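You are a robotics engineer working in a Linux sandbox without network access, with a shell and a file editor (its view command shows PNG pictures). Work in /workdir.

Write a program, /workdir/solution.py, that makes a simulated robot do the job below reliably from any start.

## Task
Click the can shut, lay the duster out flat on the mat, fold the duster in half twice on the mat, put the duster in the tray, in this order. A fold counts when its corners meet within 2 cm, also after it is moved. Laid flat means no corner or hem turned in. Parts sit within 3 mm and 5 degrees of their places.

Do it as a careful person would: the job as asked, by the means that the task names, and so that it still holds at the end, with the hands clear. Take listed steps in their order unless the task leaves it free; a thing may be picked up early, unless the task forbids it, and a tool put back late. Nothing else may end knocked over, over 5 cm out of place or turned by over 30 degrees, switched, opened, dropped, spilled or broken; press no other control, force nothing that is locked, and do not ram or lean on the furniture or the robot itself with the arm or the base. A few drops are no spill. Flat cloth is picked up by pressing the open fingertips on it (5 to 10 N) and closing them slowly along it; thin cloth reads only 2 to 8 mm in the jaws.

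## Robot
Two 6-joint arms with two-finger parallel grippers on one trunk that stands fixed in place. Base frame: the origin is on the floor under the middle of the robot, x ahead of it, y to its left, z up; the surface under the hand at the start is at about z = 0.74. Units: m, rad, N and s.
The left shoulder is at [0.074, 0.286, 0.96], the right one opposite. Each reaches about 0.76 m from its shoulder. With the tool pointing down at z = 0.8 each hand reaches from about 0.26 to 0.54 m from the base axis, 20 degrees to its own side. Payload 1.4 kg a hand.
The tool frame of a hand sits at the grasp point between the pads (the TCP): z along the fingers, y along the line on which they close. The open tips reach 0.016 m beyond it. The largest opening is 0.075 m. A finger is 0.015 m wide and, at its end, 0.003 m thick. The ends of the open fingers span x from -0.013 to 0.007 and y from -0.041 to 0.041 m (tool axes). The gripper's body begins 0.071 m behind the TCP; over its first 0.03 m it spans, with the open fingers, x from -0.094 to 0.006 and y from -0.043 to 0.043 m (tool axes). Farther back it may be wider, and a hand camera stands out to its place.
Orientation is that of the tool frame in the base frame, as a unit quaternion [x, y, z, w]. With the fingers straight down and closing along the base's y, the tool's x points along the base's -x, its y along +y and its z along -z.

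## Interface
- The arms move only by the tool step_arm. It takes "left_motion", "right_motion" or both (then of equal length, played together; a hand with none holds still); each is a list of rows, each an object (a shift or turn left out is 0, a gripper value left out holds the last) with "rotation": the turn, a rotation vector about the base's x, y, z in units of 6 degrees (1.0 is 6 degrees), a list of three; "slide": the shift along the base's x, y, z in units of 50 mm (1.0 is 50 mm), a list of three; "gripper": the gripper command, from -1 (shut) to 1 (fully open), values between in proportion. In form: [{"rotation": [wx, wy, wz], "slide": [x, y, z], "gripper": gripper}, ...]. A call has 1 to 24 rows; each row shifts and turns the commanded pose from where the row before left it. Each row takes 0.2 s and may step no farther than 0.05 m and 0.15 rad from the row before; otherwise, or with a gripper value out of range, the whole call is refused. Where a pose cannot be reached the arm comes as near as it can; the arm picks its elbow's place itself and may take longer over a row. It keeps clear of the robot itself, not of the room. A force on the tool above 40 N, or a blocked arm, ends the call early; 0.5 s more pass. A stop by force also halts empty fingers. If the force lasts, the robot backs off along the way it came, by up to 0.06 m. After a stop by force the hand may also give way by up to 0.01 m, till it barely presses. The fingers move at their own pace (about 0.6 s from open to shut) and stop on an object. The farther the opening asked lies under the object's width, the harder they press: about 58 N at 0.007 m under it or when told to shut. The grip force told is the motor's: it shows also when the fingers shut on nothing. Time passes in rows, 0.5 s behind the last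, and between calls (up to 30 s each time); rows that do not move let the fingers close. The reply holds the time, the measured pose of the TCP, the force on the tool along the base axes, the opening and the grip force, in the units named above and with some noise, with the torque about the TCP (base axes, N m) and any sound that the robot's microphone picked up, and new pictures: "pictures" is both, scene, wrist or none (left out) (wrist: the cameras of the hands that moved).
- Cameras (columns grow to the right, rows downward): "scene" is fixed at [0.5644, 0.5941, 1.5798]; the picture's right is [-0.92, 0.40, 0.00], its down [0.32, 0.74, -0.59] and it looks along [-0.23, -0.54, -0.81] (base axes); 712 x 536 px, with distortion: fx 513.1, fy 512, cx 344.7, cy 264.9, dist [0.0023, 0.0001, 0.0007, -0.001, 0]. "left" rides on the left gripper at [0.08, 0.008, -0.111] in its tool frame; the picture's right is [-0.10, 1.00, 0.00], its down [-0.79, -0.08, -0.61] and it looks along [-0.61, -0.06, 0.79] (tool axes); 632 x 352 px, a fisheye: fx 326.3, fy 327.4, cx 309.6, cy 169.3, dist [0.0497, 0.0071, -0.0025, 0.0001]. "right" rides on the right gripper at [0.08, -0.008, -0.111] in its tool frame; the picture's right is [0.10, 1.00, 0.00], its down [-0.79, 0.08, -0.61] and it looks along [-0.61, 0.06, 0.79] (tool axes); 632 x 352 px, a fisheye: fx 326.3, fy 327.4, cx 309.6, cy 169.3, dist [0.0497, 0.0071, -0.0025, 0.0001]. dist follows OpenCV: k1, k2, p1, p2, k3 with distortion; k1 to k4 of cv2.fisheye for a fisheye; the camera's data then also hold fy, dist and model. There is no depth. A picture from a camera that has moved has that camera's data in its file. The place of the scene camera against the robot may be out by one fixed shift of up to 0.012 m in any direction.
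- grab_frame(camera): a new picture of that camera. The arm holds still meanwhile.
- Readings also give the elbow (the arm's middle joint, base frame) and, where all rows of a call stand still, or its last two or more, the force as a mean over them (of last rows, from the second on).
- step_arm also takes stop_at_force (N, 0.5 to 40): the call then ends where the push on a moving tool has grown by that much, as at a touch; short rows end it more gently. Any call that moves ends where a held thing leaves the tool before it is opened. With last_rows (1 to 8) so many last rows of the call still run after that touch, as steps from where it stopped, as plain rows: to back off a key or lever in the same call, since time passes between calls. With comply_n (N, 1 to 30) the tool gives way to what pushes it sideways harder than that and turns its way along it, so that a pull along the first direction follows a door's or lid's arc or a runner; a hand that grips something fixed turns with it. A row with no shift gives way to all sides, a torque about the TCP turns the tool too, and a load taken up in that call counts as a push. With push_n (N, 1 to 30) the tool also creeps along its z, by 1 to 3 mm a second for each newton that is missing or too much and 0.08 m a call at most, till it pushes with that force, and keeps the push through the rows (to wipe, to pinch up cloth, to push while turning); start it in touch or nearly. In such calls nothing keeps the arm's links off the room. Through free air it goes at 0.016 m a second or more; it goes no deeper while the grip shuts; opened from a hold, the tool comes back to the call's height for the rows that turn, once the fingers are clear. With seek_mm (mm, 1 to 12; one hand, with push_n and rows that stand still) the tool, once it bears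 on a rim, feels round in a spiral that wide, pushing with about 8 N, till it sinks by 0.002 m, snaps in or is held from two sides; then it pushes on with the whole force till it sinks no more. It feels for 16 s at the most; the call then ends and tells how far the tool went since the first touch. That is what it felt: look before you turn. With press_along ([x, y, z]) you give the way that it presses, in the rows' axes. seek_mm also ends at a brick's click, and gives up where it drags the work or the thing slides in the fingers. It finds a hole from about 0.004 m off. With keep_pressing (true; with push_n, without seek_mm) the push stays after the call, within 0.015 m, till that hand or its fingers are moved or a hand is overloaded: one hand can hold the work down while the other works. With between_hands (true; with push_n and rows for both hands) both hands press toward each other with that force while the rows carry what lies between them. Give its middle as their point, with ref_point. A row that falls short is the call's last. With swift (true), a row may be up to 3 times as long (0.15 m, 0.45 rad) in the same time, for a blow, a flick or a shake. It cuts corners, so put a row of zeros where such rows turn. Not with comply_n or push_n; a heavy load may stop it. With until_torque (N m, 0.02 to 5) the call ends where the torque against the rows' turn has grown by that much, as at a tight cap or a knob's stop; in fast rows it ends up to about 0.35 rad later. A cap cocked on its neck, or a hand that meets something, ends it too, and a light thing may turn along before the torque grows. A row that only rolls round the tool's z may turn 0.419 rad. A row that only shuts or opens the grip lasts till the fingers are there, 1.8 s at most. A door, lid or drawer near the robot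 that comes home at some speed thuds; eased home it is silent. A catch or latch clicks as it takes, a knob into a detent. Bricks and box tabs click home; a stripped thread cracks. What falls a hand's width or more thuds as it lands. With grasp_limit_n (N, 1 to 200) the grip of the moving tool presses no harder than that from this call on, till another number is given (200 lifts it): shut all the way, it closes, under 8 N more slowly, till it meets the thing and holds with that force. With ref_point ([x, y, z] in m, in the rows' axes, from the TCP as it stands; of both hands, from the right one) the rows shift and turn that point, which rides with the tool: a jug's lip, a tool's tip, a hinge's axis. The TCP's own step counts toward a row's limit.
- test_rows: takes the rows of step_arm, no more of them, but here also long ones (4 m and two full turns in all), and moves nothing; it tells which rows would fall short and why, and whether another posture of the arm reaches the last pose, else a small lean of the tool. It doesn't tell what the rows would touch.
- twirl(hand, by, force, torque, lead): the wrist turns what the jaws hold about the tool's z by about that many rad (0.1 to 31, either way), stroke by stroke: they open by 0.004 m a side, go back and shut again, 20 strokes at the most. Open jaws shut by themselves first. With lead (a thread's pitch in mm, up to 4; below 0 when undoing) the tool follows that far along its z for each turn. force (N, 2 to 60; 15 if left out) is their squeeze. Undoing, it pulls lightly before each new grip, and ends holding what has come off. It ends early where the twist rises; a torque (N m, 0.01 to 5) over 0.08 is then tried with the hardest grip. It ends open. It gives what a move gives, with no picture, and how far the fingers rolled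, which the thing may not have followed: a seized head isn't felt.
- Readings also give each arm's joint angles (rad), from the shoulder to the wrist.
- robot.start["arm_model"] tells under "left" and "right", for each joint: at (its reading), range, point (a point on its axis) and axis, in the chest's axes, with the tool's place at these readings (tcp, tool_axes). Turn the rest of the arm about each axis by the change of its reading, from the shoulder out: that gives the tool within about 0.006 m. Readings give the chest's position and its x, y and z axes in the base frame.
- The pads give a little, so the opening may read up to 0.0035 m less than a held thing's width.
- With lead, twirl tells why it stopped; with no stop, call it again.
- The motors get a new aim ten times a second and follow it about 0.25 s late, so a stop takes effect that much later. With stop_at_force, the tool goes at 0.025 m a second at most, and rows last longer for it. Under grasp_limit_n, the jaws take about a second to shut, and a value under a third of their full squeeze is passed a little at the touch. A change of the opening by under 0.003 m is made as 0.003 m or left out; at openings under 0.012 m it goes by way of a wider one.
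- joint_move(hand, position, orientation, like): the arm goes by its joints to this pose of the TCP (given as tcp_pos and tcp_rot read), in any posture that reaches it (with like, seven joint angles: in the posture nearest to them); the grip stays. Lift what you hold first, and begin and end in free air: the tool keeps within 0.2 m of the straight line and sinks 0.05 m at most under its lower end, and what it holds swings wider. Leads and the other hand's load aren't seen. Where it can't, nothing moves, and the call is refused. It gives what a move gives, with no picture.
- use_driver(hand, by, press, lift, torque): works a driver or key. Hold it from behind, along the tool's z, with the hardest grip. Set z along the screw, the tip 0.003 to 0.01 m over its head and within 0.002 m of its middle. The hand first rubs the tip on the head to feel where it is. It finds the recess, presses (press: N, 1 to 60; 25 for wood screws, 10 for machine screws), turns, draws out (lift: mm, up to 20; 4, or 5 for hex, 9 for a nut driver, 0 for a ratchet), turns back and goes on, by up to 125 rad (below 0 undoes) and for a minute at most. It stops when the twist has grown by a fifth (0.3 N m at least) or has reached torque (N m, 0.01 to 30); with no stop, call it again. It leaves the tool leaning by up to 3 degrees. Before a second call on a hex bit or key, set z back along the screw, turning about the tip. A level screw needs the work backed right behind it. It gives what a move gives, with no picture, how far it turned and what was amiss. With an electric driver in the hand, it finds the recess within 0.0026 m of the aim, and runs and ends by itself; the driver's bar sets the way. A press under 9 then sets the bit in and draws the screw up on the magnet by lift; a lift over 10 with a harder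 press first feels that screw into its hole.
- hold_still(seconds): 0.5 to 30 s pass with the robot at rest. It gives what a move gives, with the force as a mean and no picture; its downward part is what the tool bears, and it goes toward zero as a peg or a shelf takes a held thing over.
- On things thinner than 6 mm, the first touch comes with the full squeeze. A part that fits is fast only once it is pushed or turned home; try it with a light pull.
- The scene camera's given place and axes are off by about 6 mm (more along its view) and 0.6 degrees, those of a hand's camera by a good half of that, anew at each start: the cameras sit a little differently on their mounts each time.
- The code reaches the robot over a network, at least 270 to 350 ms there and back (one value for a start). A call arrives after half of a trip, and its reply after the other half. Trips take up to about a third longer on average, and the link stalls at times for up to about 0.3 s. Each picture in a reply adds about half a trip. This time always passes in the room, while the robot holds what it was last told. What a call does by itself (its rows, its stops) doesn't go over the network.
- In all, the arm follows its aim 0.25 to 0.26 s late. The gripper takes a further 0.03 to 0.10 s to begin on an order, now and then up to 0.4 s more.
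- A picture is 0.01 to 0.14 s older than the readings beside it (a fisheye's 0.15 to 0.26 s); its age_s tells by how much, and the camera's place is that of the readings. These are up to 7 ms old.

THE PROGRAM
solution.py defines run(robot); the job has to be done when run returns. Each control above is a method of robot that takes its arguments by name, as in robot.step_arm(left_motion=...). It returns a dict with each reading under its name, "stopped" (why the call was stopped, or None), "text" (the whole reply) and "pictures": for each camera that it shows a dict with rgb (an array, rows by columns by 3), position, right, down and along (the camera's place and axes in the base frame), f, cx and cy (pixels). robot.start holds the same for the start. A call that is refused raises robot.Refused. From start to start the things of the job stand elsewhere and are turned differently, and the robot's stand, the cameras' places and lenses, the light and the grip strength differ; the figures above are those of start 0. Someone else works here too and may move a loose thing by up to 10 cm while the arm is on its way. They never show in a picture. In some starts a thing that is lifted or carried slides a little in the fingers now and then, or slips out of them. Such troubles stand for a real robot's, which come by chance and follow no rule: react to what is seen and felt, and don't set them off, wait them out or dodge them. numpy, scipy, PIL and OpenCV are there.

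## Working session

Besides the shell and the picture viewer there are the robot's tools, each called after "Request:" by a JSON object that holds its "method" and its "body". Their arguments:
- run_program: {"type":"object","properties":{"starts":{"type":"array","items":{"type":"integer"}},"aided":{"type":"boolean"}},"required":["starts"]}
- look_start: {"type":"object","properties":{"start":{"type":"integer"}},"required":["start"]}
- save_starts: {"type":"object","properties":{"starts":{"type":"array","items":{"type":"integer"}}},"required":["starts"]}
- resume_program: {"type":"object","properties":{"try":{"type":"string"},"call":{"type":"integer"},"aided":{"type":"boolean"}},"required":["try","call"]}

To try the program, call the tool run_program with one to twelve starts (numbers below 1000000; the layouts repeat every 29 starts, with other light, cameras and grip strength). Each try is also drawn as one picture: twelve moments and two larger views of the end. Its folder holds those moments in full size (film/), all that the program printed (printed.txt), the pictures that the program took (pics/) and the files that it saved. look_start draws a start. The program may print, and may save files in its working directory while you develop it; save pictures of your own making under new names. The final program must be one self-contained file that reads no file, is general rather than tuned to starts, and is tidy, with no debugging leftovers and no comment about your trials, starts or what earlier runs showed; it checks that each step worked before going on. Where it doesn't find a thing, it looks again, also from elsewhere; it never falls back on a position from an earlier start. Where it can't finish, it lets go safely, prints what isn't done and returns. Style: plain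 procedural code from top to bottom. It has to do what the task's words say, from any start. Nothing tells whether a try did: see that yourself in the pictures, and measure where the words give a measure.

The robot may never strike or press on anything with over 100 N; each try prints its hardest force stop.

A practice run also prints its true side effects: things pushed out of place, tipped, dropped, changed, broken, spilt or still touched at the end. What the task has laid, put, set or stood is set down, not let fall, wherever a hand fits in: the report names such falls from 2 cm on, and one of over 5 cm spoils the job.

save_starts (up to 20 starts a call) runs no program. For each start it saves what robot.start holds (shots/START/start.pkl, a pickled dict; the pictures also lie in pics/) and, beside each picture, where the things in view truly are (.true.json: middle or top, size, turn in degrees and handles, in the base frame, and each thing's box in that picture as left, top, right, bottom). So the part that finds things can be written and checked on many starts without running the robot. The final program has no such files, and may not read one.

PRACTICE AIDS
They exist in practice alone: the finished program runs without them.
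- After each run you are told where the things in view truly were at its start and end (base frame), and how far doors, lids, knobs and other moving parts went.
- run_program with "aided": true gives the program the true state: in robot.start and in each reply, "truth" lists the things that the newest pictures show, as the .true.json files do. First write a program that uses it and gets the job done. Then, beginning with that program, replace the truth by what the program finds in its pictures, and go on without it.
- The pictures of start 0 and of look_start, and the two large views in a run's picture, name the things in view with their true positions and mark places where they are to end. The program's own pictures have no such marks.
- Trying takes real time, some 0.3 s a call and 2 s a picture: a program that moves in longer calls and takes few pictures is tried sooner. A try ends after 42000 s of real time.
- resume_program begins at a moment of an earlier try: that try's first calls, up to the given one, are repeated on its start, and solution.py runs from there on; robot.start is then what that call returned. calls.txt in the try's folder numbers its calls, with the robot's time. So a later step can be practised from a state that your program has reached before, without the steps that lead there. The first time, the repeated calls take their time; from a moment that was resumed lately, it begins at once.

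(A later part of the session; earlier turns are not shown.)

```bash
cd /workdir/dev; cat fold.py main.py e41.py dbg.py
```

```text
# ---------------------------------------------------------------- folding

LAYER = 0.00095


def lower_corner(view, hand, face):
    """The corner of the lower layer on this hand's side, or None."""
    side, held = SIDE[hand], on_plane(view, project(view, pose(hand)[0]))[0]
    tips = [c for c in corners_in(view, pose(hand)[0][:2], 0.14) if abs(wrap(c["inward"] - face + 45 * side)) < 30
            and 60 < c["angle"] < 125 and min(c["hems"]) > 0.02 and length(c["point"] - held) > 0.022]
    print(" lower", hand, [(c["tip"], round(c["angle"]), round(c["blunt"] * 1000)) for c in tips]) #dbg
    return min(tips, key=lambda c: c["tip"] @ direction(face - 45 * side))["tip"] if tips else None


def lay_half(start):
    """Let the duster hang free and lay its lower half on the mat; gives the lower corners, or None."""
    sweep(start, 0, SPAN, [(-0.035, V["hang"])])
    sweep(start, 0, SPAN, V["path"] + [(0.215, 0.09), (0.14, 0.075)])
    tips = {}
    for ahead in (0.08, 0.05, 0.02):
        if not sweep(start, 0, SPAN, [(ahead, 0.04)], pictures="wrist"):
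            break
        for hand, view in views().items():
            tip = lower_corner(view, hand, 0)
            if tip is not None:
                tips[hand] = tip
        if len(tips) == 2:
            return tips
    return None


def fold_once(four):
    """Hang the duster from two corners, lay its lower half on the mat and bring the held corners back onto the other two."""
    if not take_two(four):
        return False
    start = np.array([max(0.305, S["mat"][0] - S["mat"][3] + 0.035), S["mat"][1]])
    for _ in range(4):
        if not sweep(between_hands(), 0, SPAN, [(0.06, 0.15), (0.08, V["hang"])]):
            return False
        tips = lay_half(start)
        if tips:
            across, aside = tips["left"] - tips["right"], (tips["left"] + tips["right"])[1] / 2 - S["mat"][1]
            print(" half x %.3f aside %.0f across %.0f turn %.0f" % ((tips["left"] + tips["right"])[0] / 2, aside * 1000, length(across) * 1000, heading(across) - 90)) #dbg
            if length(across) > HEM - 0.014 and abs(aside) + 0.25 * abs(across[0]) < 0.028:
                break
            start[1] = np.clip(start[1] - 0.7 * aside, S["mat"][1] - 0.03, S["mat"][1] + 0.03)
    else:
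        return False
    face = heading(across) - 90
    inward = {hand: face - 45 * side for hand, side in SIDE.items()}
    spots = {hand: tips[hand] + (S["bite"][hand] + 0.001) * direction(inward[hand]) for hand in HANDS}
    middle = (spots["left"] + spots["right"]) / 2
    sweep(middle, face, SPAN, [(0.012, 0.03), (0.002, 0.014)])
    settle({hand: (above(spots[hand], 0.008), aim(hand)[1]) for hand in HANDS}, 0.003, 2)
    print(" placed", [np.round((pose(hand)[0] - above(spots[hand], 0)) * 1000) for hand in HANDS], S["bite"]) #dbg
    release(HANDS)
    pairs("released") #dbg
    spread({hand: {"point": tips[hand], "inward": inward[hand]} for hand in HANDS})
    return True


def find_strip():
    """The middles of the right and left ends of the duster, if it lies folded once on the mat."""
    border, sure = find_duster()
    four, sides = four_corners(border)
    print("strip? %.3f" % area_of(border), sides, four and [(round(c["angle"]), round(c["blunt"] * 1000)) for c in four]); pairs(" truly") #dbg
    if not (0.44 < area_of(border) < 0.54 and sides[::2].min() > 0.265 and np.abs(sides[1::2] - HEM / 2 + 0.006).max() < 0.02 and beyond_mat(border) < 0.01):
        return None
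    return (four[0]["tip"] + four[1]["tip"]) / 2, (four[2]["tip"] + four[3]["tip"]) / 2


def find_end(spot, inward, yaw):
    """Look at an end of the folded duster from above; gives its right and left corners, seen from outside, or None."""
    view = hover("left", spot - 0.035 * direction(yaw), posed("left", above(spot, 0.1), yaw)[1], 0.13, OPEN)
    ends = []
    for side in (-1, 1):
        near = spot + side * HEM / 4 * direction(inward + 90)
        tips = [c["tip"] for c in corners_in(view, spot, 0.14, 0.004) if abs(wrap(c["inward"] - inward + 45 * side)) < 30
                and 55 < c["angle"] < 125 and max(c["hems"]) > 0.02 and length(c["tip"] - near) < 0.03]
        ends.append(min(tips, key=lambda tip: tip @ direction(inward - 45 * side), default=near))
    print(" end", ends) #dbg
    return ends


def scoop(hand, spot, inward, yaw, layers, width):
    """One finger pins the layers down; the other slides along the mat and pushes their edges up into a ridge against it."""
    way = direction(inward)
    pin = spot + (width - 0.006) * way
    upright = posed(hand, above(pin - width / 2 * way, 0), yaw, most=40)[1]

    def straddling(gap):
        return above(pin - gap / 2 * way, 0.011), tilted(upright, way, np.degrees(layers * LAYER / max(gap + 0.003, 0.025)) + 1.1)

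    p, R = straddling(width)
    travel({hand: (p + np.r_[-0.006 * way, 0.035], R)}, 0.06, {hand: width})
    if not (lower(hand, p, R) and grip([hand], [width] * 7, **FIRM)):
        return False
    film(hand, "r%.1f" % np.degrees(pose(hand)[1][2, 1])); trace = [] #dbg
    for gap in np.linspace(width, 0, 6)[1:]:
        trace.append("%.1f/%.0f/%.0f/%.2f" % (np.degrees(pose(hand)[1][2, 1] - R[2, 1]), (p - pose(hand)[0])[:2] @ way * 1000, S["reply"][hand + "_wrist_force"][2], S["reply"][hand + "_moment"][0])) #dbg
        p, R = straddling(max(gap, 0.006))
        goal = aim(hand)[0] + (p - pose(hand)[0]) * [1, 1, 0], R @ pose(hand)[1].T @ aim(hand)[1]
        play({hand: line(hand, aim(hand), goal, rows=2)}, {hand: [gap + width / 10, gap]}, **FIRM)
    shut([hand], 1)
    print(" scoop", *trace, "o %.1f" % (opening(hand) * 1000)); film(hand, "o%.1f" % (opening(hand) * 1000)) #dbg
    return holding([hand])


def stroke_out(hand, way, distance):
    """Open the fingers and brush the ridge that they held out flat."""
    grip([hand], [0.02, 0.03, 0.03, 0.03])
    shift([hand], np.r_[distance * way, 0.0], 0.01)
    shift([hand], 0.05 * UP)


def lift_clear(hand, way, yaw, corner):
    """Lift what was scooped up off a corner's place; if a layer stays lying there, lay the rest back."""
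    start = pose(hand)[0][:2]
    carry(hand, start, way, yaw, [(0.025, 0.03), (0.06, 0.055)], pictures="wrist")
    _, log, seen = overhead(hand_view(hand), corner, 0.008, 0.002, 0.002)
    print(" behind %.2f seen %.2f" % (colour(log, "yellow").mean(), seen.mean())); film(hand, "lift"); pairs("lifted") #dbg
    if holding([hand]) and (colour(log, "yellow") & seen).mean() < 0.4:
        return True
    carry(hand, start, way, yaw, [(0.025, 0.03), (0.0, 0.014)])
    stroke_out(hand, -way, 0.03)
    return False


def folded_width(hand, corner, onward):
    """How far the new crease lies from the strip's left end at its near and far edges, or None."""
    axes = np.array([direction(onward + 180), direction(onward - 90)])
    border, sure = duster_border(hand_view(hand), corner + [HEM / 4, HEM / 4] @ axes, 0.16, 0.004)
    away, along = axes @ (border[sure] - corner).T
    lines = []
    for part, pick in ((away < 0.015, np.min), (away > 0.11, np.max)):
        rows = [(s, away[part & (np.abs(along - s) < 0.005)]) for s in np.arange(0.015, 0.13, 0.01)]
        rows = np.array([(s, pick(row)) for s, row in rows if len(row)])
        lines.append(np.polyval(np.polyfit(*rows.T, 1), [0, HEM / 2]) if len(rows) > 4 else None)
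    return None if lines[1] is None else lines[1] - (0 if lines[0] is None else np.clip(lines[0], -0.02, 0.01))


def fold_again(right, left, attempt):
    """Take the strip's right end, carry it over till the new crease lies in the middle and stroke its hem out."""
    hand, face = "left", heading(left - right)
    (d, c), (b, a) = find_end(left, face + 180, face - 90), find_end(right, face, face - 90)
    inward, onward = heading(a - b) - 90, heading(d - c) - 90
    if not scoop(hand, a + (0.42, 0.3, 0.5)[attempt] * (b - a), inward, inward - 90, 2, (V["wide"], 0.062, 0.046)[attempt]):
        return False
    start = pose(hand)[0][:2]
    end = d + (start - a) @ unit(b - a) * unit(c - d)
    way, far = unit(end - start), length(end - start)
    if not lift_clear(hand, way, inward - 90, a + 0.025 * direction(inward - 45)):
        return False
    carry(hand, start, way, onward - 90, [(0.11, 0.07), (far - 0.1, 0.055)])
    short = 0.068
    for _ in range(5):
        shift([hand], above(end - short * way, 0.02) - pose(hand)[0], 0.012, rest=2, pictures="wrist")
        crease = folded_width(hand, d, onward)
        spare = 0.0 if crease is None else crease @ [0.8, 0.2] - HEM / 2 + 0.002
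        short = (end - pose(hand)[0][:2]) @ way
        print(" crease", crease, "spare %.1f short %.1f z %.1f" % (spare * 1000, short * 1000, height(hand) * 1000)) #dbg
        if spare < 0.0015 or short < 0.01:
            break
        short = max(0.005, short - 1.7 * spare)
    film(hand, "coming"); pairs("coming") #dbg
    settle({hand: (above(end - short * way, 0.014), aim(hand)[1])}, 0.003, 2)
    stroke_out(hand, way, short + 0.02)
    pairs("open") #dbg
    pat(hand, d + 0.014 * direction(onward - 135), onward - 135)
    return True


def find_square():
    """The corner where the duster's four corners lie, if it lies folded twice on the mat."""
    border, sure = find_duster()
    four, sides = four_corners(border)
    print("square? %.3f" % area_of(border), sides, four and [(round(c["angle"]), round(c["blunt"] * 1000)) for c in four]); pairs(" truly") #dbg
    return four if 0.21 < area_of(border) < 0.3 and np.abs(sides - HEM / 2).max() < 0.025 else None


def find_corner(hand, tip, inward, level):
    """A closer look at the corner where the four layers end."""
    view = hover(hand, tip + 0.02 * direction(inward), posed(hand, above(tip, 0.1), inward + 45)[1], 0.12, OPEN)
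    tips = [c["tip"] for c in corners_in(view, tip, 0.14, level) if length(c["tip"] - tip) < 0.04 and abs(wrap(c["inward"] - inward)) < 40]
    return min(tips, key=lambda found: found @ direction(inward), default=tip)


def stow(four, attempt):
    """Scoop up the folded duster by its open left side, let it hang and draw it into the tray."""
    hand, along = "left", (V["along"], 0.045, 0.06)[attempt]
    tips = np.array([c["tip"] for c in four])
    face = heading(tips[1] + tips[2] - tips[0] - tips[3])
    spot, inward = tips[3] + along * direction(face), face - 90
    border, sure = duster_border(hover(hand, spot, posed(hand, above(spot, 0.1), face)[1], 0.12, 0.07), spot, 0.1, 0.006)
    edge = (border - spot)[sure & (np.abs((border - spot) @ direction(face)) < 0.015)] @ direction(inward)
    spot = spot + np.clip(edge.min() if len(edge) else 0.0, -0.015, 0.015) * direction(inward)
    hanging = heading([HEM / 4 - along, -HEM / 4])
    if not scoop(hand, spot, inward, face, 4, (V["swide"], 0.066, 0.05)[attempt]):
        return False
    start, way = pose(hand)[0][:2], direction(face + hanging)
    if not lift_clear(hand, way, face, tips[3] + 0.015 * direction(face - 45)):
        return False
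    carry(hand, start, way, face, [(0.08, 0.12), (0.1, 0.2)])
    pairs("hanging") #dbg
    middle, face = S["tray"][0], wrap(S["tray"][1], 90)
    end, way = middle + (along - HEM / 4) * direction(face) + 0.03 * direction(face + 90), direction(face + hanging)
    carry(hand, end, way, face, [(0.095, 0.2)])
    if not holding([hand]):
        return False
    carry(hand, end, way, face, [(0.095, 0.16), (0.08, 0.115), (0.035, 0.06), (0.0, 0.022)])
    film(hand, "down"); pairs("down") #dbg
    stroke_out(hand, direction(face + 90), 0.035)
    pairs("open") #dbg
    tip = find_corner(hand, middle + HEM / 8 ** 0.5 * direction(face + 135), face - 45, 0.012)
    pat(hand, tip + 0.014 * direction(face - 45), face - 45)
    return True


def lies_in_tray():
    """Whether the duster lies in the tray as a small square."""
    set_down()
    middle, turn = S["tray"]
    border, _ = duster_border(overlook("left", middle, 0.2), middle, 0.19, 0.01)
    _, sides = four_corners(border, turn)
    print("tray? %.3f" % area_of(border), sides, len(border) and (border.min(0) + border.max(0)) / 2 - middle); pairs("stowed") #dbg
    return 0.21 < area_of(border) < 0.3 and np.abs(sides - HEM / 2).max() < 0.025


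# ---------------------------------------------------------------- the job

def fold_and_stow():
    """One go at the duster, from however it lies; gives the number of its steps that are then done."""
    four = lay_flat()
    mark("flat %s" % bool(four)) #dbg
    if four is None:
        return 0
    if not fold_once(four):
        return 1
    for attempt in range(3):
        ends = find_strip()
        mark("once") #dbg
        if ends is None or fold_again(*ends, attempt):
            break
    for attempt in range(3):
        four = find_square()
        mark("twice") #dbg
        if four is None:
            return 1
        if stow(four, attempt):
            return 3 if lies_in_tray() else 1
    return 2


def do_job():
    """Gives the number of steps done."""
    if not (survey() and close_can()):
        return 0
    mark("can") #dbg
    done = 0
    for _ in range(ROUNDS):
        slide_can()
        park()
        clear_mat()
        mark("tray") #dbg
        if "tray" in S:
            done = fold_and_stow()
        set_down()
        if done == 3:
            break
    if "tray_home" in S and done == 3:
        move_tray(lambda tray: S["tray_home"], np.zeros((0, 3)), 0.015)
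        pairs("home") #dbg
    return 1 + done


def run(robot):
    steps = ["click the can shut", "lay the duster out flat", "fold the duster in half twice", "put the duster in the tray"]
    begin(robot)
    setup() #dbg
    done = do_job()
    print("Not done: " + ", ".join(steps[done:]) + "." if steps[done:] else "The job is done.")
V={}; LIMIT=600; ROUNDS=1
def setup():
    n=[0,1,3,5,8,9,11,14,16,17,21,28].index(startno())
    V.update(hang=0.345, path=([(-0.035,0.26),(0.045,0.19)],[(-0.03,0.3),(0.0,0.25),(0.06,0.185)])[n%2], wide=(0.05,0.056)[n//2%2], swide=0.056, along=(0.03,0.06)[n%2]); print(V)
import time, pickle, os
np.set_printoptions(precision=3, suppress=True, linewidth=170)
T0 = time.time()
def truth(name="duster"):
    for cam in ("scene", "right", "left"):
        g = S["robot"].grab_frame(camera=cam); r = [t for t in g["truth"] if t["name"] == name]
        if cam == "scene": LAST[:] = [g["pictures"][cam]]
        if r: return r[0]
    return {"centre": None}
def frame():
    m = np.array([t for t in S["robot"].start["truth"] if t["name"] == "mat"][0]["top"]) if "off" not in S else None
    if m is not None: S["off"] = m
    return lambda p: np.r_[S["mat"][:2], 0] + (np.array(p) - S["off"] * [1, 1, 0]) @ rot([0, 0, S["mat"][2]]).T
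def cloth(tag=""):
    t = truth(); c = frame()(t["own_corners"])
    d = [round(float(np.linalg.norm(c[i] - c[j])), 3) for i, j in [(0, 1), (1, 2), (2, 3), (3, 0), (0, 2), (1, 3)]]
    print("%.0f" % S["reply"]["time"], tag, c.round(3).tolist(), t["lies_open"], t["top_z"], d)
    return c
def show(tag, hands=HANDS):
    r = S["reply"]
    print("%.0f %s" % (r["time"], tag), *["%s p%s aim%s f%s o%.4f" % (h[0], pose(h)[0], aim(h)[0], r[h + "_wrist_force"], r[h + "_opening"]) for h in hands], (r["stopped"] or "")[24:90])
def keep():
    pickle.dump({k: v for k, v in S.items() if k not in ("robot", "reply")}, open("state.pkl", "wb"))
def restore(robot, name):
    begin(robot); a = S["aim"]
    S.update(pickle.load(open("/workdir/runs/%s/state.pkl" % name, "rb"))); [restart(h) for h in HANDS]
def both(x,yc,w,h,yaw=25,step=0.025,least=15,**o):
    move({hd: posed(hd,above((x,yc+w/2*SIDE[hd]),h),-yaw*SIDE[hd],least,65) for hd in HANDS},step,**o)
def note(tag):
    c = frame()(truth()["own_corners"]); 
    print("%.0f"%S["reply"]["time"], tag, (c*100).round(0).astype(int).tolist(), *["%s%s %.1f"%(h[0],(pose(h)[0]*100).round(0).astype(int).tolist(),opening(h)*1000) for h in HANDS if opening(h)<0.03])
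    return c
def dists(c): return [round(length(c[i]-c[j])*100) for i,j in [(0,1),(1,2),(2,3),(3,0),(0,2),(1,3)]]
def startno(): return int(os.getcwd().split('start')[-1])
def true_corners(): return frame()(truth()['own_corners'])
def report(tag):
    t=truth(); c=frame()(t['own_corners']); print(tag,'open %.2f top %.3f'%(t['lies_open'],t['top_z']),dists(c)); return c,frame()(t['centre']),t['lies_open']
import sys
_play=play
def play(paths,widths=None,**o):
    ok=_play(paths,widths,**o); r=S['reply']; f=sys._getframe(1); names=[]
    while f and len(names)<3:
        if f.f_code.co_name not in ('move','shift','grip','<genexpr>'): names.append(f.f_code.co_name)
        f=f.f_back
    with open('log.txt','a') as out:
        print('%.0f'%r['time'],'<'.join(names[:2]),*['%s %s d%s y%.0f p%.0f r%.1f f%s o%.1f'%(h[0],np.round((pose(h)[0]-TABLE*UP)*1000).astype(int),np.round((aim(h)[0]-pose(h)[0])*1000).astype(int),heading(pose(h)[1][:,1])-90,np.degrees(np.arcsin(-pose(h)[1][2,0])),np.degrees(np.arcsin(pose(h)[1][2,1])),np.round(r[h+'_wrist_force']).astype(int),opening(h)*1000) for h in paths],'STOP '+r['stopped'][:110] if r['stopped'] else '',r.get('heard') or '',*[l[:150] for l in r['text'].split('\n') if not l.startswith(('left_','right_','left joints','right joints','time','chest','stopped','heard')) and 'picture' not in l and l.strip()],file=out)
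    return ok
def pairs(tag):
    t=truth(); c=frame()(t['own_corners']); print(tag,'open %.2f top %.3f'%(t['lies_open'],t['top_z']),((c-TABLE*UP)*1000).round().astype(int).tolist(),[round(length(c[i]-c[j])*1000) for i,j in [(0,1),(1,2),(2,3),(3,0),(0,2),(1,3)]]); return c
import builtins
def print(*a,file=None):
    if file is not None: return builtins.print(*a,file=file)
    with open('notes.txt','a') as out: builtins.print(*a,file=out)
LAST=[]; COUNT=[0]
def shot(tag):
    v=make_view('scene',S['reply'],LAST[0]); size=315; c=S['mat'][:2]+[-0.01,0.03]; g=np.linspace(0.25,-0.25,size); X,Y=np.meshgrid(c[0]+g,c[1]+g,indexing='ij')
    px=project(v,np.c_[X.ravel(),Y.ravel(),np.full(X.size,TABLE+0.003)]).reshape(size,size,2); COUNT[0]+=1
    cv2.imwrite('s%03d_%s.jpg'%(COUNT[0],tag.strip().replace(' ','_').replace('?','')),sample(v['rgb'],px)[:,:,::-1]); return COUNT[0]
def report(tag):
    t=truth(); c=frame()(t['own_corners']); print('#%d'%shot('%s %.2f'%(tag,t['lies_open'])),tag.strip(),'%.2f'%t['lies_open'],dists(c),'z',np.round((c[:,2]-TABLE)*100).astype(int)); return c
def pairs(tag):
    t=truth(); c=frame()(t['own_corners']); print('#%d'%shot(tag),tag.strip(),'%.2f'%t['lies_open'],((c-TABLE*UP)*1000).round().astype(int).tolist(),sorted(round(length(c[i]-c[j])*1000) for i,j in [(0,1),(1,2),(2,3),(3,0),(0,2),(1,3)])); return c
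def mark(tag):
    print('== %s t=%.0f'%(tag,S['reply']['time'])); keep()
def film(hand,tag):
    im=(S['reply'] if hand in S['reply'].get('pictures',{}) else S['robot'].grab_frame(camera=hand))['pictures'][hand]['rgb'][::-1,::-1,::-1]; COUNT[0]+=1; cv2.imwrite('w%03d_%s.jpg'%(COUNT[0],tag),im)
def pairs(tag):
    t=truth(); c=frame()(t['own_corners']); c=c[np.argsort(c[:,1])]
    print('#%d'%shot(tag),tag.strip(),'%.2f'%t['lies_open'],((c-TABLE*UP)*1000).round().astype(int).tolist(),[d for d in sorted(round(length(c[i]-c[j])*1000) for i,j in [(0,1),(1,2),(2,3),(3,0),(0,2),(1,3)]) if d<200][-2:]); return c
def pop_queue():
    L=open('/workdir/dev/queue.txt').read().strip().split('\n'); open('/workdir/dev/queue.txt','w').write('\n'.join(L[1:]+L[:1])); return eval(L[0])
```

```bash
cd /workdir/dev; cat see.py; cat n.sh sh.py; ./n.sh 080 'flat\?|side|truly|half|placed|strip|==' 1 11 14 28 | cut -c1-200
```

```text
# ---------------------------------------------------------------- seeing the duster

HEM = 0.297
STEP = 0.002


def covered(view):
    """The pixels that the robot itself fills."""
    log = view["log"]
    mask = tidy((np.ptp(log, axis=2) < 0.22) & (log.max(2) < 4.3), 5).astype(np.uint8)
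    if view["name"] == "scene":
        return mask
    points = project(view, hand_points(*to_true(view["name"], view["pivot"], view["tool"]), view["opening"]))
    fingers = points[:30].reshape(5, 2, 3, 2)
    for part in (fingers[:, 0], fingers[:, 1], fingers[4]):
        cv2.fillConvexPoly(mask, cv2.convexHull(part.reshape(-1, 2).astype(np.int32)), 1)
    return cv2.dilate(mask, np.ones((9, 9), np.uint8))


def duster_borders(view, centre, half, level=0.003):
    """The outlines of the duster's visible parts, largest first: points anticlockwise in even steps, and which are not hidden."""
    cell = 0.0015 if half > 0.2 else 0.001
    grid, log, seen = overhead(view, centre, half, level, cell)
    hidden = ~seen | (overhead(dict(view, log=covered(view)), centre, half, level, cell)[1] > 0)
    hidden[[0, -1]] = hidden[:, [0, -1]] = True
    hidden = cv2.dilate(hidden.astype(np.uint8), np.ones((5, 5), np.uint8)) > 0
    borders = []
    for part in blobs(tidy(colour(log, "yellow") & seen), 0.0005 / cell ** 2):
        columns, rows = max(cv2.findContours(part.astype(np.uint8), cv2.RETR_EXTERNAL, cv2.CHAIN_APPROX_NONE)[0], key=len)[:, 0].T
        points = sum(np.roll(grid[rows, columns], k, axis=0) for k in (-1, 0, 1)) / 3
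        walked = np.r_[0, np.cumsum(np.linalg.norm(np.diff(points, axis=0), axis=1))]
        picks = np.searchsorted(walked, np.arange(0, walked[-1], STEP))
        if cv2.contourArea(points.astype(np.float32), True) < 0:
            picks = picks[::-1]
        borders.append((points[picks], ~hidden[rows, columns][picks]))
    return borders


def duster_border(view, centre, half, level=0.003):
    return (duster_borders(view, centre, half, level) or [(np.zeros((0, 2)), np.zeros(0, bool))])[0]


def hem_from(border, sure, start, way):
    """The straight stretch of outline that leaves a point: a point on it, its direction and its length."""
    found = border[start], unit(border[(start + 10 * way) % len(border)] - border[start]), 0.0
    for reach in (0.025, 0.04, 0.06, 0.08, 0.12, 0.16, 0.2, 0.25):
        picks = (start + way * np.arange(4, int(reach / STEP))) % len(border)
        middle = border[picks].mean(0)
        along, across = np.linalg.svd(border[picks] - middle, full_matrices=False)[2]
        if not sure[picks].all() or np.abs((border[picks] - middle) @ across).max() > 0.002 + 0.025 * reach:
            break
        found = (middle, along * np.sign(along @ found[1]), reach) if reach < 0.1 else found[:2] + (reach,)
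    return found


def corners_of(border, sure):
    """The outline's tips. Ways and hems are the directions and straight lengths to the right and left, seen from outside."""
    ahead, behind = np.roll(border, -10, axis=0) - border, np.roll(border, 10, axis=0) - border
    angles = np.degrees(np.arctan2(behind[:, 1], behind[:, 0]) - np.arctan2(ahead[:, 1], ahead[:, 0])) % 360
    sharpest = np.min([np.roll(angles, k) for k in range(-7, 8)], axis=0) if len(border) else angles
    corners = []
    for i in np.nonzero((angles == sharpest) & (angles < 140) & sure)[0]:
        (a, right, hem_a), (b, left, hem_b) = hem_from(border, sure, i, 1), hem_from(border, sure, i, -1)
        angle, tip = (heading(left) - heading(right)) % 360, border[i]
        if 60 < angle < 120 and min(hem_a, hem_b) > 0:
            tip = a + right * np.linalg.solve(np.c_[right, -left], b - a)[0]
        blunt = np.linalg.norm(border - tip, axis=1).min()
        corners.append({"tip": tip, "point": border[i], "angle": angle, "inward": heading(right) + angle / 2, "ways": (right, left),
                        "hems": (hem_a, hem_b), "blunt": blunt, "clean": abs(angle - 90) < 15 and min(hem_a, hem_b) > 0.03 and blunt < 0.008})
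    return corners


def corners_in(view, centre, half, level=0.003):
    return [corner for part in duster_borders(view, centre, half, level) for corner in corners_of(*part)]


def area_of(border):
    """An outline's area as a share of the whole duster's."""
    return cv2.contourArea(border.astype(np.float32)) / HEM ** 2 if len(border) else 0.0


def corner_at(border, sure, point, inward):
    """The corner at a point of an outline; where the outline is round, a blunt one stands in."""
    near = [c for c in corners_of(border, sure) if length(c["point"] - point) < 0.012 and abs(wrap(c["inward"] - inward)) < 50]
    blunt = {"tip": point, "point": point, "angle": 180, "inward": inward, "ways": (direction(inward - 45), direction(inward + 45)),
             "hems": (0, 0), "blunt": 0.02, "clean": False}
    return min(near, key=lambda c: length(c["point"] - point), default=blunt)


def outermost(parts, outward, centre=(0, 0), reach=np.inf):
    """The visible corner that stands out farthest in a direction, within reach of a point, or None."""
    found = []
    for border, sure in parts:
        points = border[sure & (np.linalg.norm(border - centre, axis=1) < reach)]
        if len(points):
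            found.append(corner_at(border, sure, points[np.argmax(points @ direction(outward))], outward + 180))
    return max(found, key=lambda c: c["point"] @ direction(outward), default=None)


def four_corners(border, face=0.0):
    """The outline's corners toward near right, far right, far left and near left, and the sides that end at them."""
    if not len(border):
        return None, np.zeros(4)
    four = [outermost([(border, np.ones(len(border), bool))], face + outward) for outward in (-135, -45, 45, 135)]
    return four, np.array([length(four[k]["tip"] - four[k - 1]["tip"]) for k in range(4)])


def beyond_mat(border):
    """How far an outline reaches over the mat's edge."""
    x, y, turn, a, b = S["mat"]
    return float((np.abs((border - [x, y]) @ rot([0, 0, turn])[:2, :2]) - [a, b]).max())
#!/bin/bash
# n.sh RUN include-regex [starts]
r=$1; p=$2; shift; shift
for d in $( [ $# -gt 0 ] && for s in "$@"; do echo /workdir/runs/${r}_start$s; done || ls -dv /workdir/runs/${r}_*); do echo "--- ${d##*start}"; grep -E "$p" $d/notes.txt | sed -e 's/array//g; s/np.float64//g; s/, / /g; s/  */ /g; s/\[ /[/g; s/[()]//g' | tr '\n' '|'; echo; done
import sys,glob,cv2,numpy as np,os,re
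# sh.py cols run regex [starts...] : the saved overhead shots
cols=int(sys.argv[1]); W=1260//cols; ims=[]
for r in ['/workdir/runs/%s_start%s'%(sys.argv[2],s) for s in sys.argv[4:]] or sorted(glob.glob('/workdir/runs/%s_*'%sys.argv[2]),key=lambda r:int(r.split('start')[1])):
    for f in sorted(glob.glob(r+'/s*.jpg')):
        b=os.path.basename(f)[1:-4]
        if re.search(sys.argv[3],b):
            im=cv2.resize(cv2.imread(f),(W,W),interpolation=cv2.INTER_AREA); t=r.split('start')[1]+':'+b.lstrip('0')
            cv2.putText(im,t,(2,11),0,.4,(0,0,0),3); cv2.putText(im,t,(2,11),0,.4,(255,255,255),1); ims.append(im)
print(len(ims))
while len(ims)%cols: ims.append(0*ims[0])
cv2.imwrite('/workdir/tmp/a.png',np.vstack([np.hstack(ims[i:i+cols]) for i in range(0,len(ims),cols)]))
--- 1
== can t=82|== tray t=125|flat? 0.250 [0.104 0.136 0.126 0.176] [0.213 0.166] [50 0 180 20 99 5 17 0] 0.186|#1 truly t=127 0.25 [11 17 8 12 13 20] z [0 1 0 0]|flat? 0.702 [0.302 0.172 0.259 0.286] [0.
--- 11
61 seek r p[0.378 -0.151 0.773] aim[0.378 -0.151 0.773] f[-0.3 0.4 0.5] o0.0578 hand: it sank and bears again or is held from two sides; the com|== can t=80|== tray t=108|flat? 0.215 [0.144 0.172 0.13
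--- 14
98 seek r p[0.319 -0.048 0.768] aim[0.319 -0.048 0.768] f[-0.3 -0.2 2.9] o0.0575 hand: it sank and bears again or is held from two sides; the com|== can t=101|== tray t=150|flat? 0.239 [0.106 0.122 0.
--- 28
== can t=83|== tray t=126|flat? 0.272 [0.223 0.133 0.125 0.113] [0.214 0.189] [76 2 180 20 100 4 73 6] 0.181|#1 truly t=128 0.24 [9 16 9 11 11 20] z [0 1 0 0]|flat? 0.275 [0.219 0.133 0.129 0.112] [0.
```

```bash
cd /workdir/dev; ./n.sh 080 'flat\?|^ side|truly|half|placed|strip|==' 1 11 14 28; python3 sh.py 8 080 'truly|turned|released' 1 11 14 28
```

```text
--- 1
== can t=82|== tray t=125|flat? 0.250 [0.104 0.136 0.126 0.176] [0.213 0.166] [50 0 180 20 99 5 17 0] 0.186|#1 truly t=127 0.25 [11 17 8 12 13 20] z [0 1 0 0]|flat? 0.702 [0.302 0.172 0.259 0.286] [0.344 0.363] [47 0 114 5 90 2 71 2] 0.011|#6 truly t=372 0.70 [23 29 29 7 34 26] z [0 0 1 0]| side N 1|flat? 0.690 [0.29 0.164 0.275 0.28 ] [0.334 0.365] [95 3 102 5 92 2 38 0] 0.017|#7 truly t=432 0.69 [25 29 26 10 34 26] z [0 0 0 0]| side N 2|flat? 0.693 [0.291 0.162 0.284 0.284] [0.328 0.379] [97 2 93 4 92 2 50 0] 0.031|#8 truly t=496 0.70 [27 29 27 11 37 25] z [0 0 1 0]| side N 2|flat? 0.686 [0.291 0.151 0.296 0.274] [0.329 0.377] [180 20 90 4 92 2 63 1] 0.037|#9 truly t=557 0.70 [29 29 26 12 38 25] z [0 0 0 0]|== flat False t=679|Not done: lay the duster out flat fold the duster in half twice put the duster in the tray.|
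--- 11
== can t=80|== tray t=108|flat? 0.215 [0.144 0.172 0.139 0.075] [0.192 0.163] [88 5 180 20 98 2 138 0] 0.095|#1 truly t=110 0.22 [7 17 6 11 15 15] z [0 2 0 0]|flat? 0.914 [0.267 0.293 0.297 0.269] [0.404 0.385] [90 3 90 4 91 4 94 2] 0.019|#6 truly t=338 0.94 [27 25 29 29 41 38] z [1 1 0 0]|flat? 0.934 [0.28 0.292 0.296 0.272] [0.406 0.391] [89 2 90 4 92 4 104 5] 0.019|#7 truly t=358 0.95 [27 26 29 29 41 38] z [1 0 0 0]| side N -4|flat? 0.917 [0.278 0.287 0.297 0.28 ] [0.407 0.397] [70 3 90 4 93 3 89 2] 0.005|#8 truly t=432 0.93 [27 27 29 29 41 39] z [1 0 0 0]|flat? 0.929 [0.278 0.287 0.296 0.282] [0.409 0.394] [72 3 90 4 93 3 95 4] 0.007|#9 truly t=452 0.95 [27 27 29 29 41 39] z [1 0 0 0]| side L 81|flat? 0.879 [0.266 0.279 0.297 0.283] [0.382 0.407] [75 3 87 2 90 3 76 1] -0.015|#11 truly t=561 0.90 [28 26 28 30 41 37] z [0 0 1 0]|flat? 0.879 [0.266 0.279 0.298 0.283] [0.382 0.407] [75 3 87 2 90 3 76 1] -0.015|#12 truly t=572 0.90 [28 26 28 30 41 37] z [0 0 1 0]| side N -2|== flat False t=633|Not done: lay the duster out flat fold the duster in half twice put the duster in the tray.|
--- 14
== can t=101|== tray t=150|flat? 0.239 [0.106 0.122 0.145 0.169] [0.207 0.158] [83 7 180 20 88 4 16 0] 0.172|#1 truly t=152 0.22 [10 19 7 14 17 20] z [0 1 0 2]|flat? 0.838 [0.276 0.255 0.292 0.277] [0.381 0.394] [62 4 90 3 91 3 79 2] -0.018|#4 truly t=290 0.88 [28 26 30 28 41 38] z [1 1 0 0]|flat? 0.857 [0.281 0.261 0.292 0.28 ] [0.386 0.395] [60 0 90 2 92 3 90 2] -0.023|#5 truly t=309 0.90 [28 26 30 28 41 38] z [1 1 0 0]| side N -1|flat? 0.887 [0.289 0.253 0.293 0.29 ] [0.39 0.396] [88 5 90 3 92 3 91 3] 0.008|#6 truly t=384 0.92 [28 26 30 29 41 39] z [0 1 0 0]|flat? 0.894 [0.294 0.256 0.293 0.294] [0.388 0.399] [62 8 90 3 92 2 91 4] 0.008|#7 truly t=404 0.93 [28 26 30 29 41 39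] z [0 1 0 0]| side N 1|flat? 0.877 [0.287 0.247 0.292 0.289] [0.383 0.398] [48 0 92 3 92 3 87 3] 0.023|#8 truly t=485 0.91 [27 25 30 29 41 37] z [0 3 0 0]|flat? 0.896 [0.279 0.265 0.293 0.295] [0.392 0.4 ] [121 0 92 3 92 2 89 4] 0.023|#9 truly t=504 0.93 [27 26 30 29 41 38] z [0 2 0 0]| side L 99|== flat False t=606|Not done: lay the duster out flat fold the duster in half twice put the duster in the tray.|
--- 28
== can t=83|== tray t=126|flat? 0.272 [0.223 0.133 0.125 0.113] [0.214 0.189] [76 2 180 20 100 4 73 6] 0.181|#1 truly t=128 0.24 [9 16 9 11 11 20] z [0 1 0 0]|flat? 0.275 [0.219 0.133 0.129 0.112] [0.217 0.194] [72 3 180 20 102 3 103 2] 0.181|#2 truly t=168 0.25 [9 16 9 11 11 20] z [0 1 0 0]|flat? 0.416 [0.26 0.083 0.212 0.148] [0.271 0.236] [38 0 180 20 112 3 104 1] 0.172|#4 truly t=259 0.42 [10 19 13 15 13 25] z [0 1 0 0]|flat? 0.373 [0.297 0.011 0.358 0.179] [0.362 0.291] [42 0 180 20 78 5 64 2] -0.014|#7 truly t=429 0.38 [18 16 16 24 16 32] z [1 0 0 0]|flat? 0.593 [0.295 0.209 0.304 0.155] [0.299 0.379] [80 4 82 6 113 5 91 3] 0.032|#12 truly t=606 0.60 [12 29 21 26 20 38] z [1 0 0 1]| side N 12|== flat False t=668|Not done: lay the duster out flat fold the duster in half twice put the duster in the tray.|
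26
```

View /workdir/tmp/a.png

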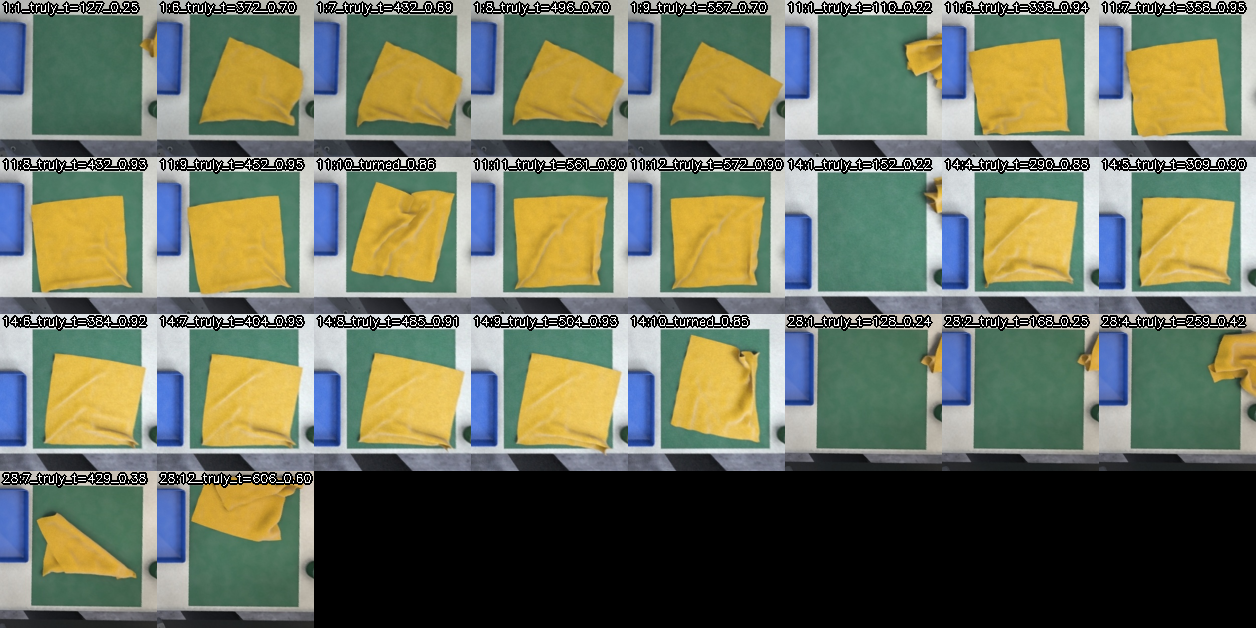

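```bash
cd /workdir/dev; ./n.sh 080 'released|half|placed|strip|scoop|behind|crease|square|hanging|lifted|open|truly [01]|down|stowed|== [fot]' 3 8 21 9 17; python3 sh.py 9 080 '^[0-9]*_(released|truly$|lifted|coming|open|hanging|down|stowed)' 3 8 21 9 17
```

```text
--- 3
== tray t=188|== flat True t=337| half x 0.333 aside 23 across 294 turn -9| half x 0.330 aside 9 across 293 turn -9| placed [[-3. -3. 6.] [6. 8. 8.]] {'left': 0.004 'right': 0.004}|#6 released 0.47 [[307 -128 6] [301 -117 8] [356 152 18] [352 161 1]] [13 19]|strip? 0.451 [0.279 0.131 0.301 0.138] [147 0 90 3 86 2 93 3]|#7 truly 0.48 [[304 -122 8] [291 -108 1] [348 148 16] [351 158 1]] [18 20]|== once t=446| scoop -0.2/1/6/-0.10 -1.4/7/7/-0.12 -2.0/12/8/-0.03 -3.4/17/9/-0.08 -1.4/6/11/-0.10 o 2.6| behind 0.00 seen 1.00|#11 lifted 0.35 [[330 -45 4] [325 -14 6] [348 158 16] [351 167 1]] [174 183]| crease [0.201 0.164] spare 47.4 short 68.3 z 23.3| crease [0.179 0.133] spare 23.1 short 5.1 z 18.3|#14 open 0.24 [[336 28 29] [348 167 19] [350 168 15] [353 174 1]] [141 150]|square? 0.229 [0.141 0.157 0.137 0.144] [84 6 89 5 85 3 89 2]|#15 truly 0.24 [[336 28 29] [348 167 15] [349 169 14] [353 174 1]] [142 150]|== twice t=508| scoop 0.1/0/11/0.35 1.7/9/13/0.30 2.8/12/14/0.23 3.5/13/4/-0.06 1.1/6/3/0.03 o 5.6| behind 0.00 seen 0.00|#19 lifted 0.18 [[334 3 11] [388 63 112] [383 77 73] [380 78 81]] [112 129]|#20 hanging 0.14 [[408 -17 33] [400 27 240] [396 41 209] [401 41 201]] [178 186]|#22 down 0.29 [[409 163 6] [352 341 66] [347 354 28] [343 355 37]] [40 197]|#23 open 0.33 [[411 164 6] [346 380 32] [334 382 5] [326 391 14]] [29 30]|#24 stowed 0.34 [[410 163 6] [335 374 5] [345 382 21] [324 396 11]] [25 27]|Not done: fold the duster in half twice put the duster in the tray.|
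--- 8
== tray t=92|== flat True t=276| half x 0.317 aside 28 across 291 turn -8| half x 0.313 aside 10 across 291 turn -8| placed [[-3. -2. 7.] [0. 3. 9.]] {'left': 0.004 'right': 0.004}|#6 released 0.49 [[287 16 2] [283 28 10] [327 302 9] [336 310 1]] [14 15]|strip? 0.475 [0.29 0.134 0.314 0.133] [96 1 53 0 94 2 92 4]|#7 truly 0.49 [[291 13 2] [282 24 8] [328 301 11] [329 306 1]] [11 15]|== once t=384| scoop 0.4/-2/8/-0.09 -0.5/2/10/0.33 -0.6/3/9/0.18 -0.8/4/10/0.08 -1.4/7/3/0.00 o 4.4| behind 0.00 seen 0.81|#11 lifted 0.37 [[321 71 87] [324 86 77] [311 281 11] [327 295 1]] [18 23]| crease [0.156 0.167] spare 11.9 short 70.3 z 22.4| crease [0.149 0.16 ] spare 4.3 short 50.2 z 17.6| crease [0.145 0.157] spare 1.2 short 43.8 z 21.8|#14 open 0.26 [[309 278 13] [360 288 21] [325 294 1] [347 312 9]] [50 53]|square? 0.257 [0.149 0.149 0.161 0.13 ] [94 3 82 7 91 3 158 0]|#15 truly 0.26 [[309 279 12] [360 288 21] [325 294 1] [347 312 4]] [50 53]|== twice t=451| scoop -0.1/1/13/0.25 1.3/6/13/0.12 1.7/8/5/-0.14 1.8/7/8/-0.02 -0.1/3/11/0.15 o 4.6| behind 0.22 seen 0.00|#19 lifted 0.27 [[372 197 95] [361 198 68] [309 266 10] [327 277 1]] [126 131]|#20 hanging 0.20 [[382 164 226] [371 164 198] [312 266 11] [323 269 1]] [15 30]|#22 down 0.37 [[337 300 1] [304 329 1] [356 505 24] [367 507 51]] [186 196]|#23 open 0.40 [[337 300 1] [304 329 1] [343 534 5] [361 534 22]] [25 44]|#24 stowed 0.40 [[337 300 1] [304 329 1] [361 538 13] [342 540 5]] [21 44]|Not done: fold the duster in half twice put the duster in the tray.|
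--- 21
== tray t=127|== flat True t=288| half x 0.322 aside 4 across 292 turn -4| placed [[-1. -2. 7.] [0. 3. 9.]] {'left': 0.004 'right': 0.004}|#6 released 0.50 [[305 12 1] [316 15 8] [335 298 5] [335 306 7]] [8 13]|strip? 0.486 [0.294 0.144 0.299 0.144] [93 6 86 5 92 4 92 4]|#7 truly 0.52 [[316 11 3] [307 12 1] [330 294 5] [333 302 9]] [9 9]|== once t=381| scoop -0.1/1/8/-0.13 -1.4/8/8/0.23 -1.3/7/8/0.10 -1.4/6/11/0.04 -1.1/8/3/0.01 o 7.0| behind 0.00 seen 1.00|#11 lifted 0.39 [[335 70 61] [342 74 66] [330 303 6] [333 311 9]] [9 9]| crease [0.164 0.158] spare 16.3 short 70.2 z 22.4| crease [0.157 0.144] spare 8.1 short 43.5 z 16.4| crease [0.148 0.145] spare 0.5 short 30.2 z 22.6|#14 open 0.27 [[328 304 21] [330 306 6] [333 311 8] [340 335 10]] [31 35]|square? 0.268 [0.171 0.156 0.143 0.134] [84 4 94 5 100 6 108 2]|#15 truly 0.28 [[329 306 5] [327 308 17] [333 312 7] [340 335 7]] [31 32]|== twice t=448| scoop -0.1/-0/12/0.29 1.3/6/2/-0.11 1.0/6/5/-0.03 2.0/6/13/0.02 1.5/10/4/-0.03 o 3.1| behind 0.00 seen 0.33|#19 lifted 0.25 [[368 250 100] [370 261 89] [328 301 6] [334 305 9]] [112 114]|#20 hanging 0.20 [[389 205 222] [382 223 214] [328 292 7] [333 297 8]] [7 21]|#22 down 0.38 [[348 318 1] [346 323 2] [351 502 36] [373 526 41]] [182 187]|#23 open 0.42 [[348 318 1] [346 323 2] [353 519 17] [360 551 10]] [33 197]|#24 stowed 0.42 [[348 318 1] [346 323 2] [353 518 15] [359 551 10]] [34 196]|Not done: fold the duster in half twice put the duster in the tray.|
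--- 9
== tray t=112|== flat True t=609|Not done: fold the duster in half twice put the duster in the tray.|
--- 17
== tray t=156|== flat True t=487| half x 0.326 aside 7 across 288 turn -13| placed [[-1. -2. 7.] [4. 5. 10.]] {'left': 0.004 'right': 0.004}|#10 released 0.52 [[292 -46 5] [259 -26 7] [348 237 5] [360 252 1]] [20 39]|strip? 0.494 [0.273 0.163 0.306 0.119] [88 3 91 2 50 0 180 20]|#11 truly 0.52 [[292 -47 2] [261 -29 8] [340 232 4] [354 248 1]] [22 37]|== once t=582|square? 0.494 [0.273 0.163 0.306 0.119] [87 3 90 2 48 0 180 20]|#12 truly 0.52 [[292 -47 2] [261 -29 8] [340 232 4] [354 248 1]] [22 37]|== twice t=585|Not done: fold the duster in half twice put the duster in the tray.|
36
```

View /workdir/tmp/a.png

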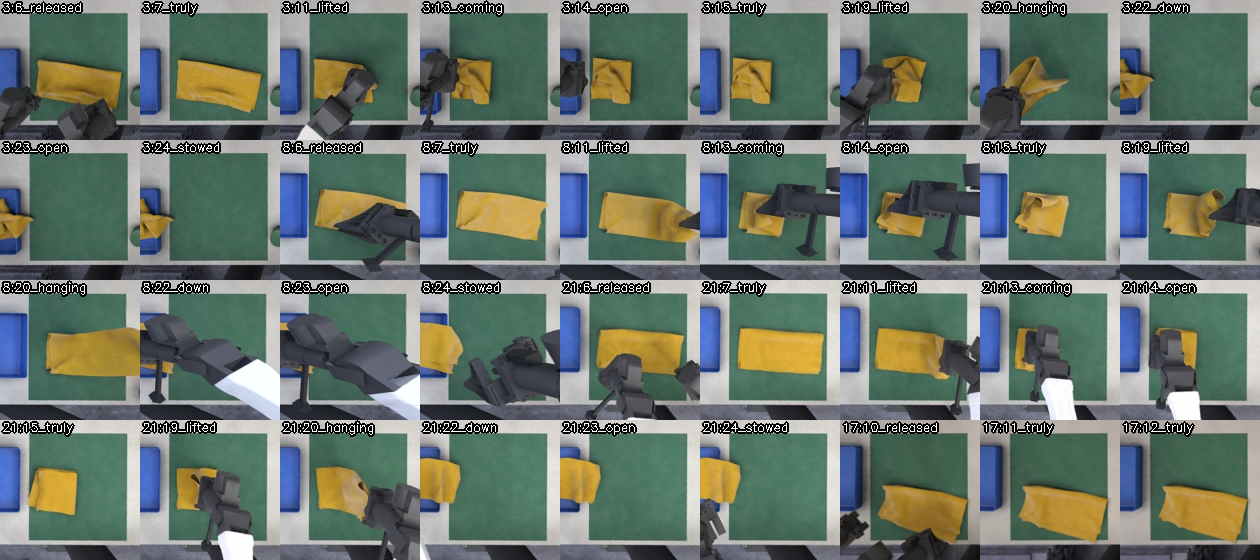

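```bash
cd /workdir/dev; ls -t | head -70 | tr '\n' ' '; echo; sed -n '/def fold_again/,$p' fold_two.py | head -120; python3 -c "import mujoco" 2>&1 | tail -1; nproc; free -g | head -2; pip list 2>/dev/null | head -40
```

```text
m.sh und.py fold.py e41.py main.py can.py see.py cloth.py dbg.py tray.py core.py v074 hyst2.py e40.py hyst.py e39.py queue.txt e38.py e37.py e35.py misses.py wf.py e36.py some.py t11.py t10.py n.sh e34.py sh.py hangs.py flats.py t9.py e33.py things.py ed.py old t8.py tops.py pick.py high.py e32.py e31.py e30.py v.py ov.py e29.py e28.py t7.py e27.py fold_mid.py cloth_old.py t6.py t5.py t4.py crop.py e26.py e25.py fold_two.py fold_old.py e24.py x.py e23.py e20.py e22.py callat.sh t3.py t2.py e21.py e19.py last.py 
def fold_again(near, face):
    """Take the strip's near end in both hands and carry it over onto the far end."""
    travel(opposed((near["left"] + near["right"]) / 2, 0.07, 0.2, face), widths={hand: WIDE for hand in HANDS}, pictures="wrist")
    near = {hand: end_corner(view, near[hand], face - 45 * SIDE[hand]) for hand, view in views().items()}
    if any(tip is None for tip in near.values()):
        return False
    face, span = heading(near["left"] - near["right"]) - 90, 0.116
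    start = near["left"] - (0.017 + span / 2) * direction(face + 90) + 0.014 * direction(face)
    if not scoop(opposed(start, 0.01, span, face, -4), direction(face)):
        return False
    pairs('pinched')
    span = 0.108
    sweep(opposed, start, face, span, [(-0.03, 0.06)])
    face, start = 12, np.array([0.31, 0.09])
    sweep(opposed, start, face, span, [(-0.02, 0.1), (-0.06, 0.125)]); pairs('pulled')
    far = {hand: start + 0.145 * direction(face) + 0.074 * SIDE[hand] * direction(face + 90) for hand in HANDS}
    for stops, reach in (([(-0.13, 0.125), (-0.07, 0.07)], 0.07), ([(-0.045, 0.035)], 0.025)):
        sweep(opposed, far["left"] - (0.02 + span / 2) * direction(face + 90), face, span, stops, pictures="wrist")
        seen = views()
        for hand in HANDS:
            tips = [end_corner(seen[eye], far[hand], face - 180 + 45 * SIDE[hand], reach) for eye in (hand, OTHER[hand])]
            far[hand] = next(tip for tip in tips + [far[hand]] if tip is not None)
        face += np.clip(wrap(heading(far["left"] - far["right"]) - 90 - face), -15, 15)
    pairs('coming')
    end = far["left"] - (0.02 + span / 2) * direction(face + 90) - 0.034 * direction(face)
    sweep(opposed, end, face, span, [(0.0, 0.02)])
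    settle({hand: p for hand, (p, R) in opposed(end, 0.012, span, face).items()}, 0.003, 2); grip(HANDS, [0], pictures="wrist"); pairs('over')
    grip(HANDS, [0.02] * 4)
    sweep(opposed, end, face, span, [(0.02, 0.008), (0.04, 0.007), (0.055, 0.007), (0.06, 0.08)], pictures="wrist"); pairs('swept')
    S["open_end"] = far, face
    return True


def stow(far, face):
    """Scoop up the open end of the folded duster, let it hang, and draw it into the tray."""
    hand, (middle, turn) = "left", S["tray"]
    spot = 0.55 * far["left"] + 0.45 * far["right"]
    view = hover(hand, spot, tool(face - 90), 0.12, WIDE)
    border, sure = duster_border(view, spot, 0.1, 0.006)
    along, across = (border - spot) @ direction(face), (border - spot) @ direction(face + 90)
    spot = spot + along[sure & (np.abs(across) < 0.015)].max() * direction(face); print(spot)
    R = rot(np.radians(6) * np.r_[direction(face + 90), 0]) @ tool(face - 90)
    if not scoop({hand: (above(spot - 0.014 * direction(face), 0.012), R)}, -direction(face)):
        return False
    pairs('stack')
    way = 90 + wrap(turn, 90)
    move({hand: posed(hand, above(aim(hand)[0][:2] - 0.04 * direction(face), 0.17), face - 90)}, 0.02, rest=2, pictures="wrist"); pairs('lifted')
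    for ahead, level in ((-0.05, 0.17), (-0.05, 0.135), (-0.01, 0.085), (0.04, 0.035), (0.048, 0.012)):
        move({hand: posed(hand, above(middle + ahead * direction(way), level), way - 90)}, 0.02, rest=1)
    grip([hand], [0], pictures="wrist"); pairs('in'); release(hand); grip([hand], [0.05], pictures="wrist")
    return True
2
               total        used        free      shared  buff/cache   available
Mem:               3           0           3           0           0           3
```

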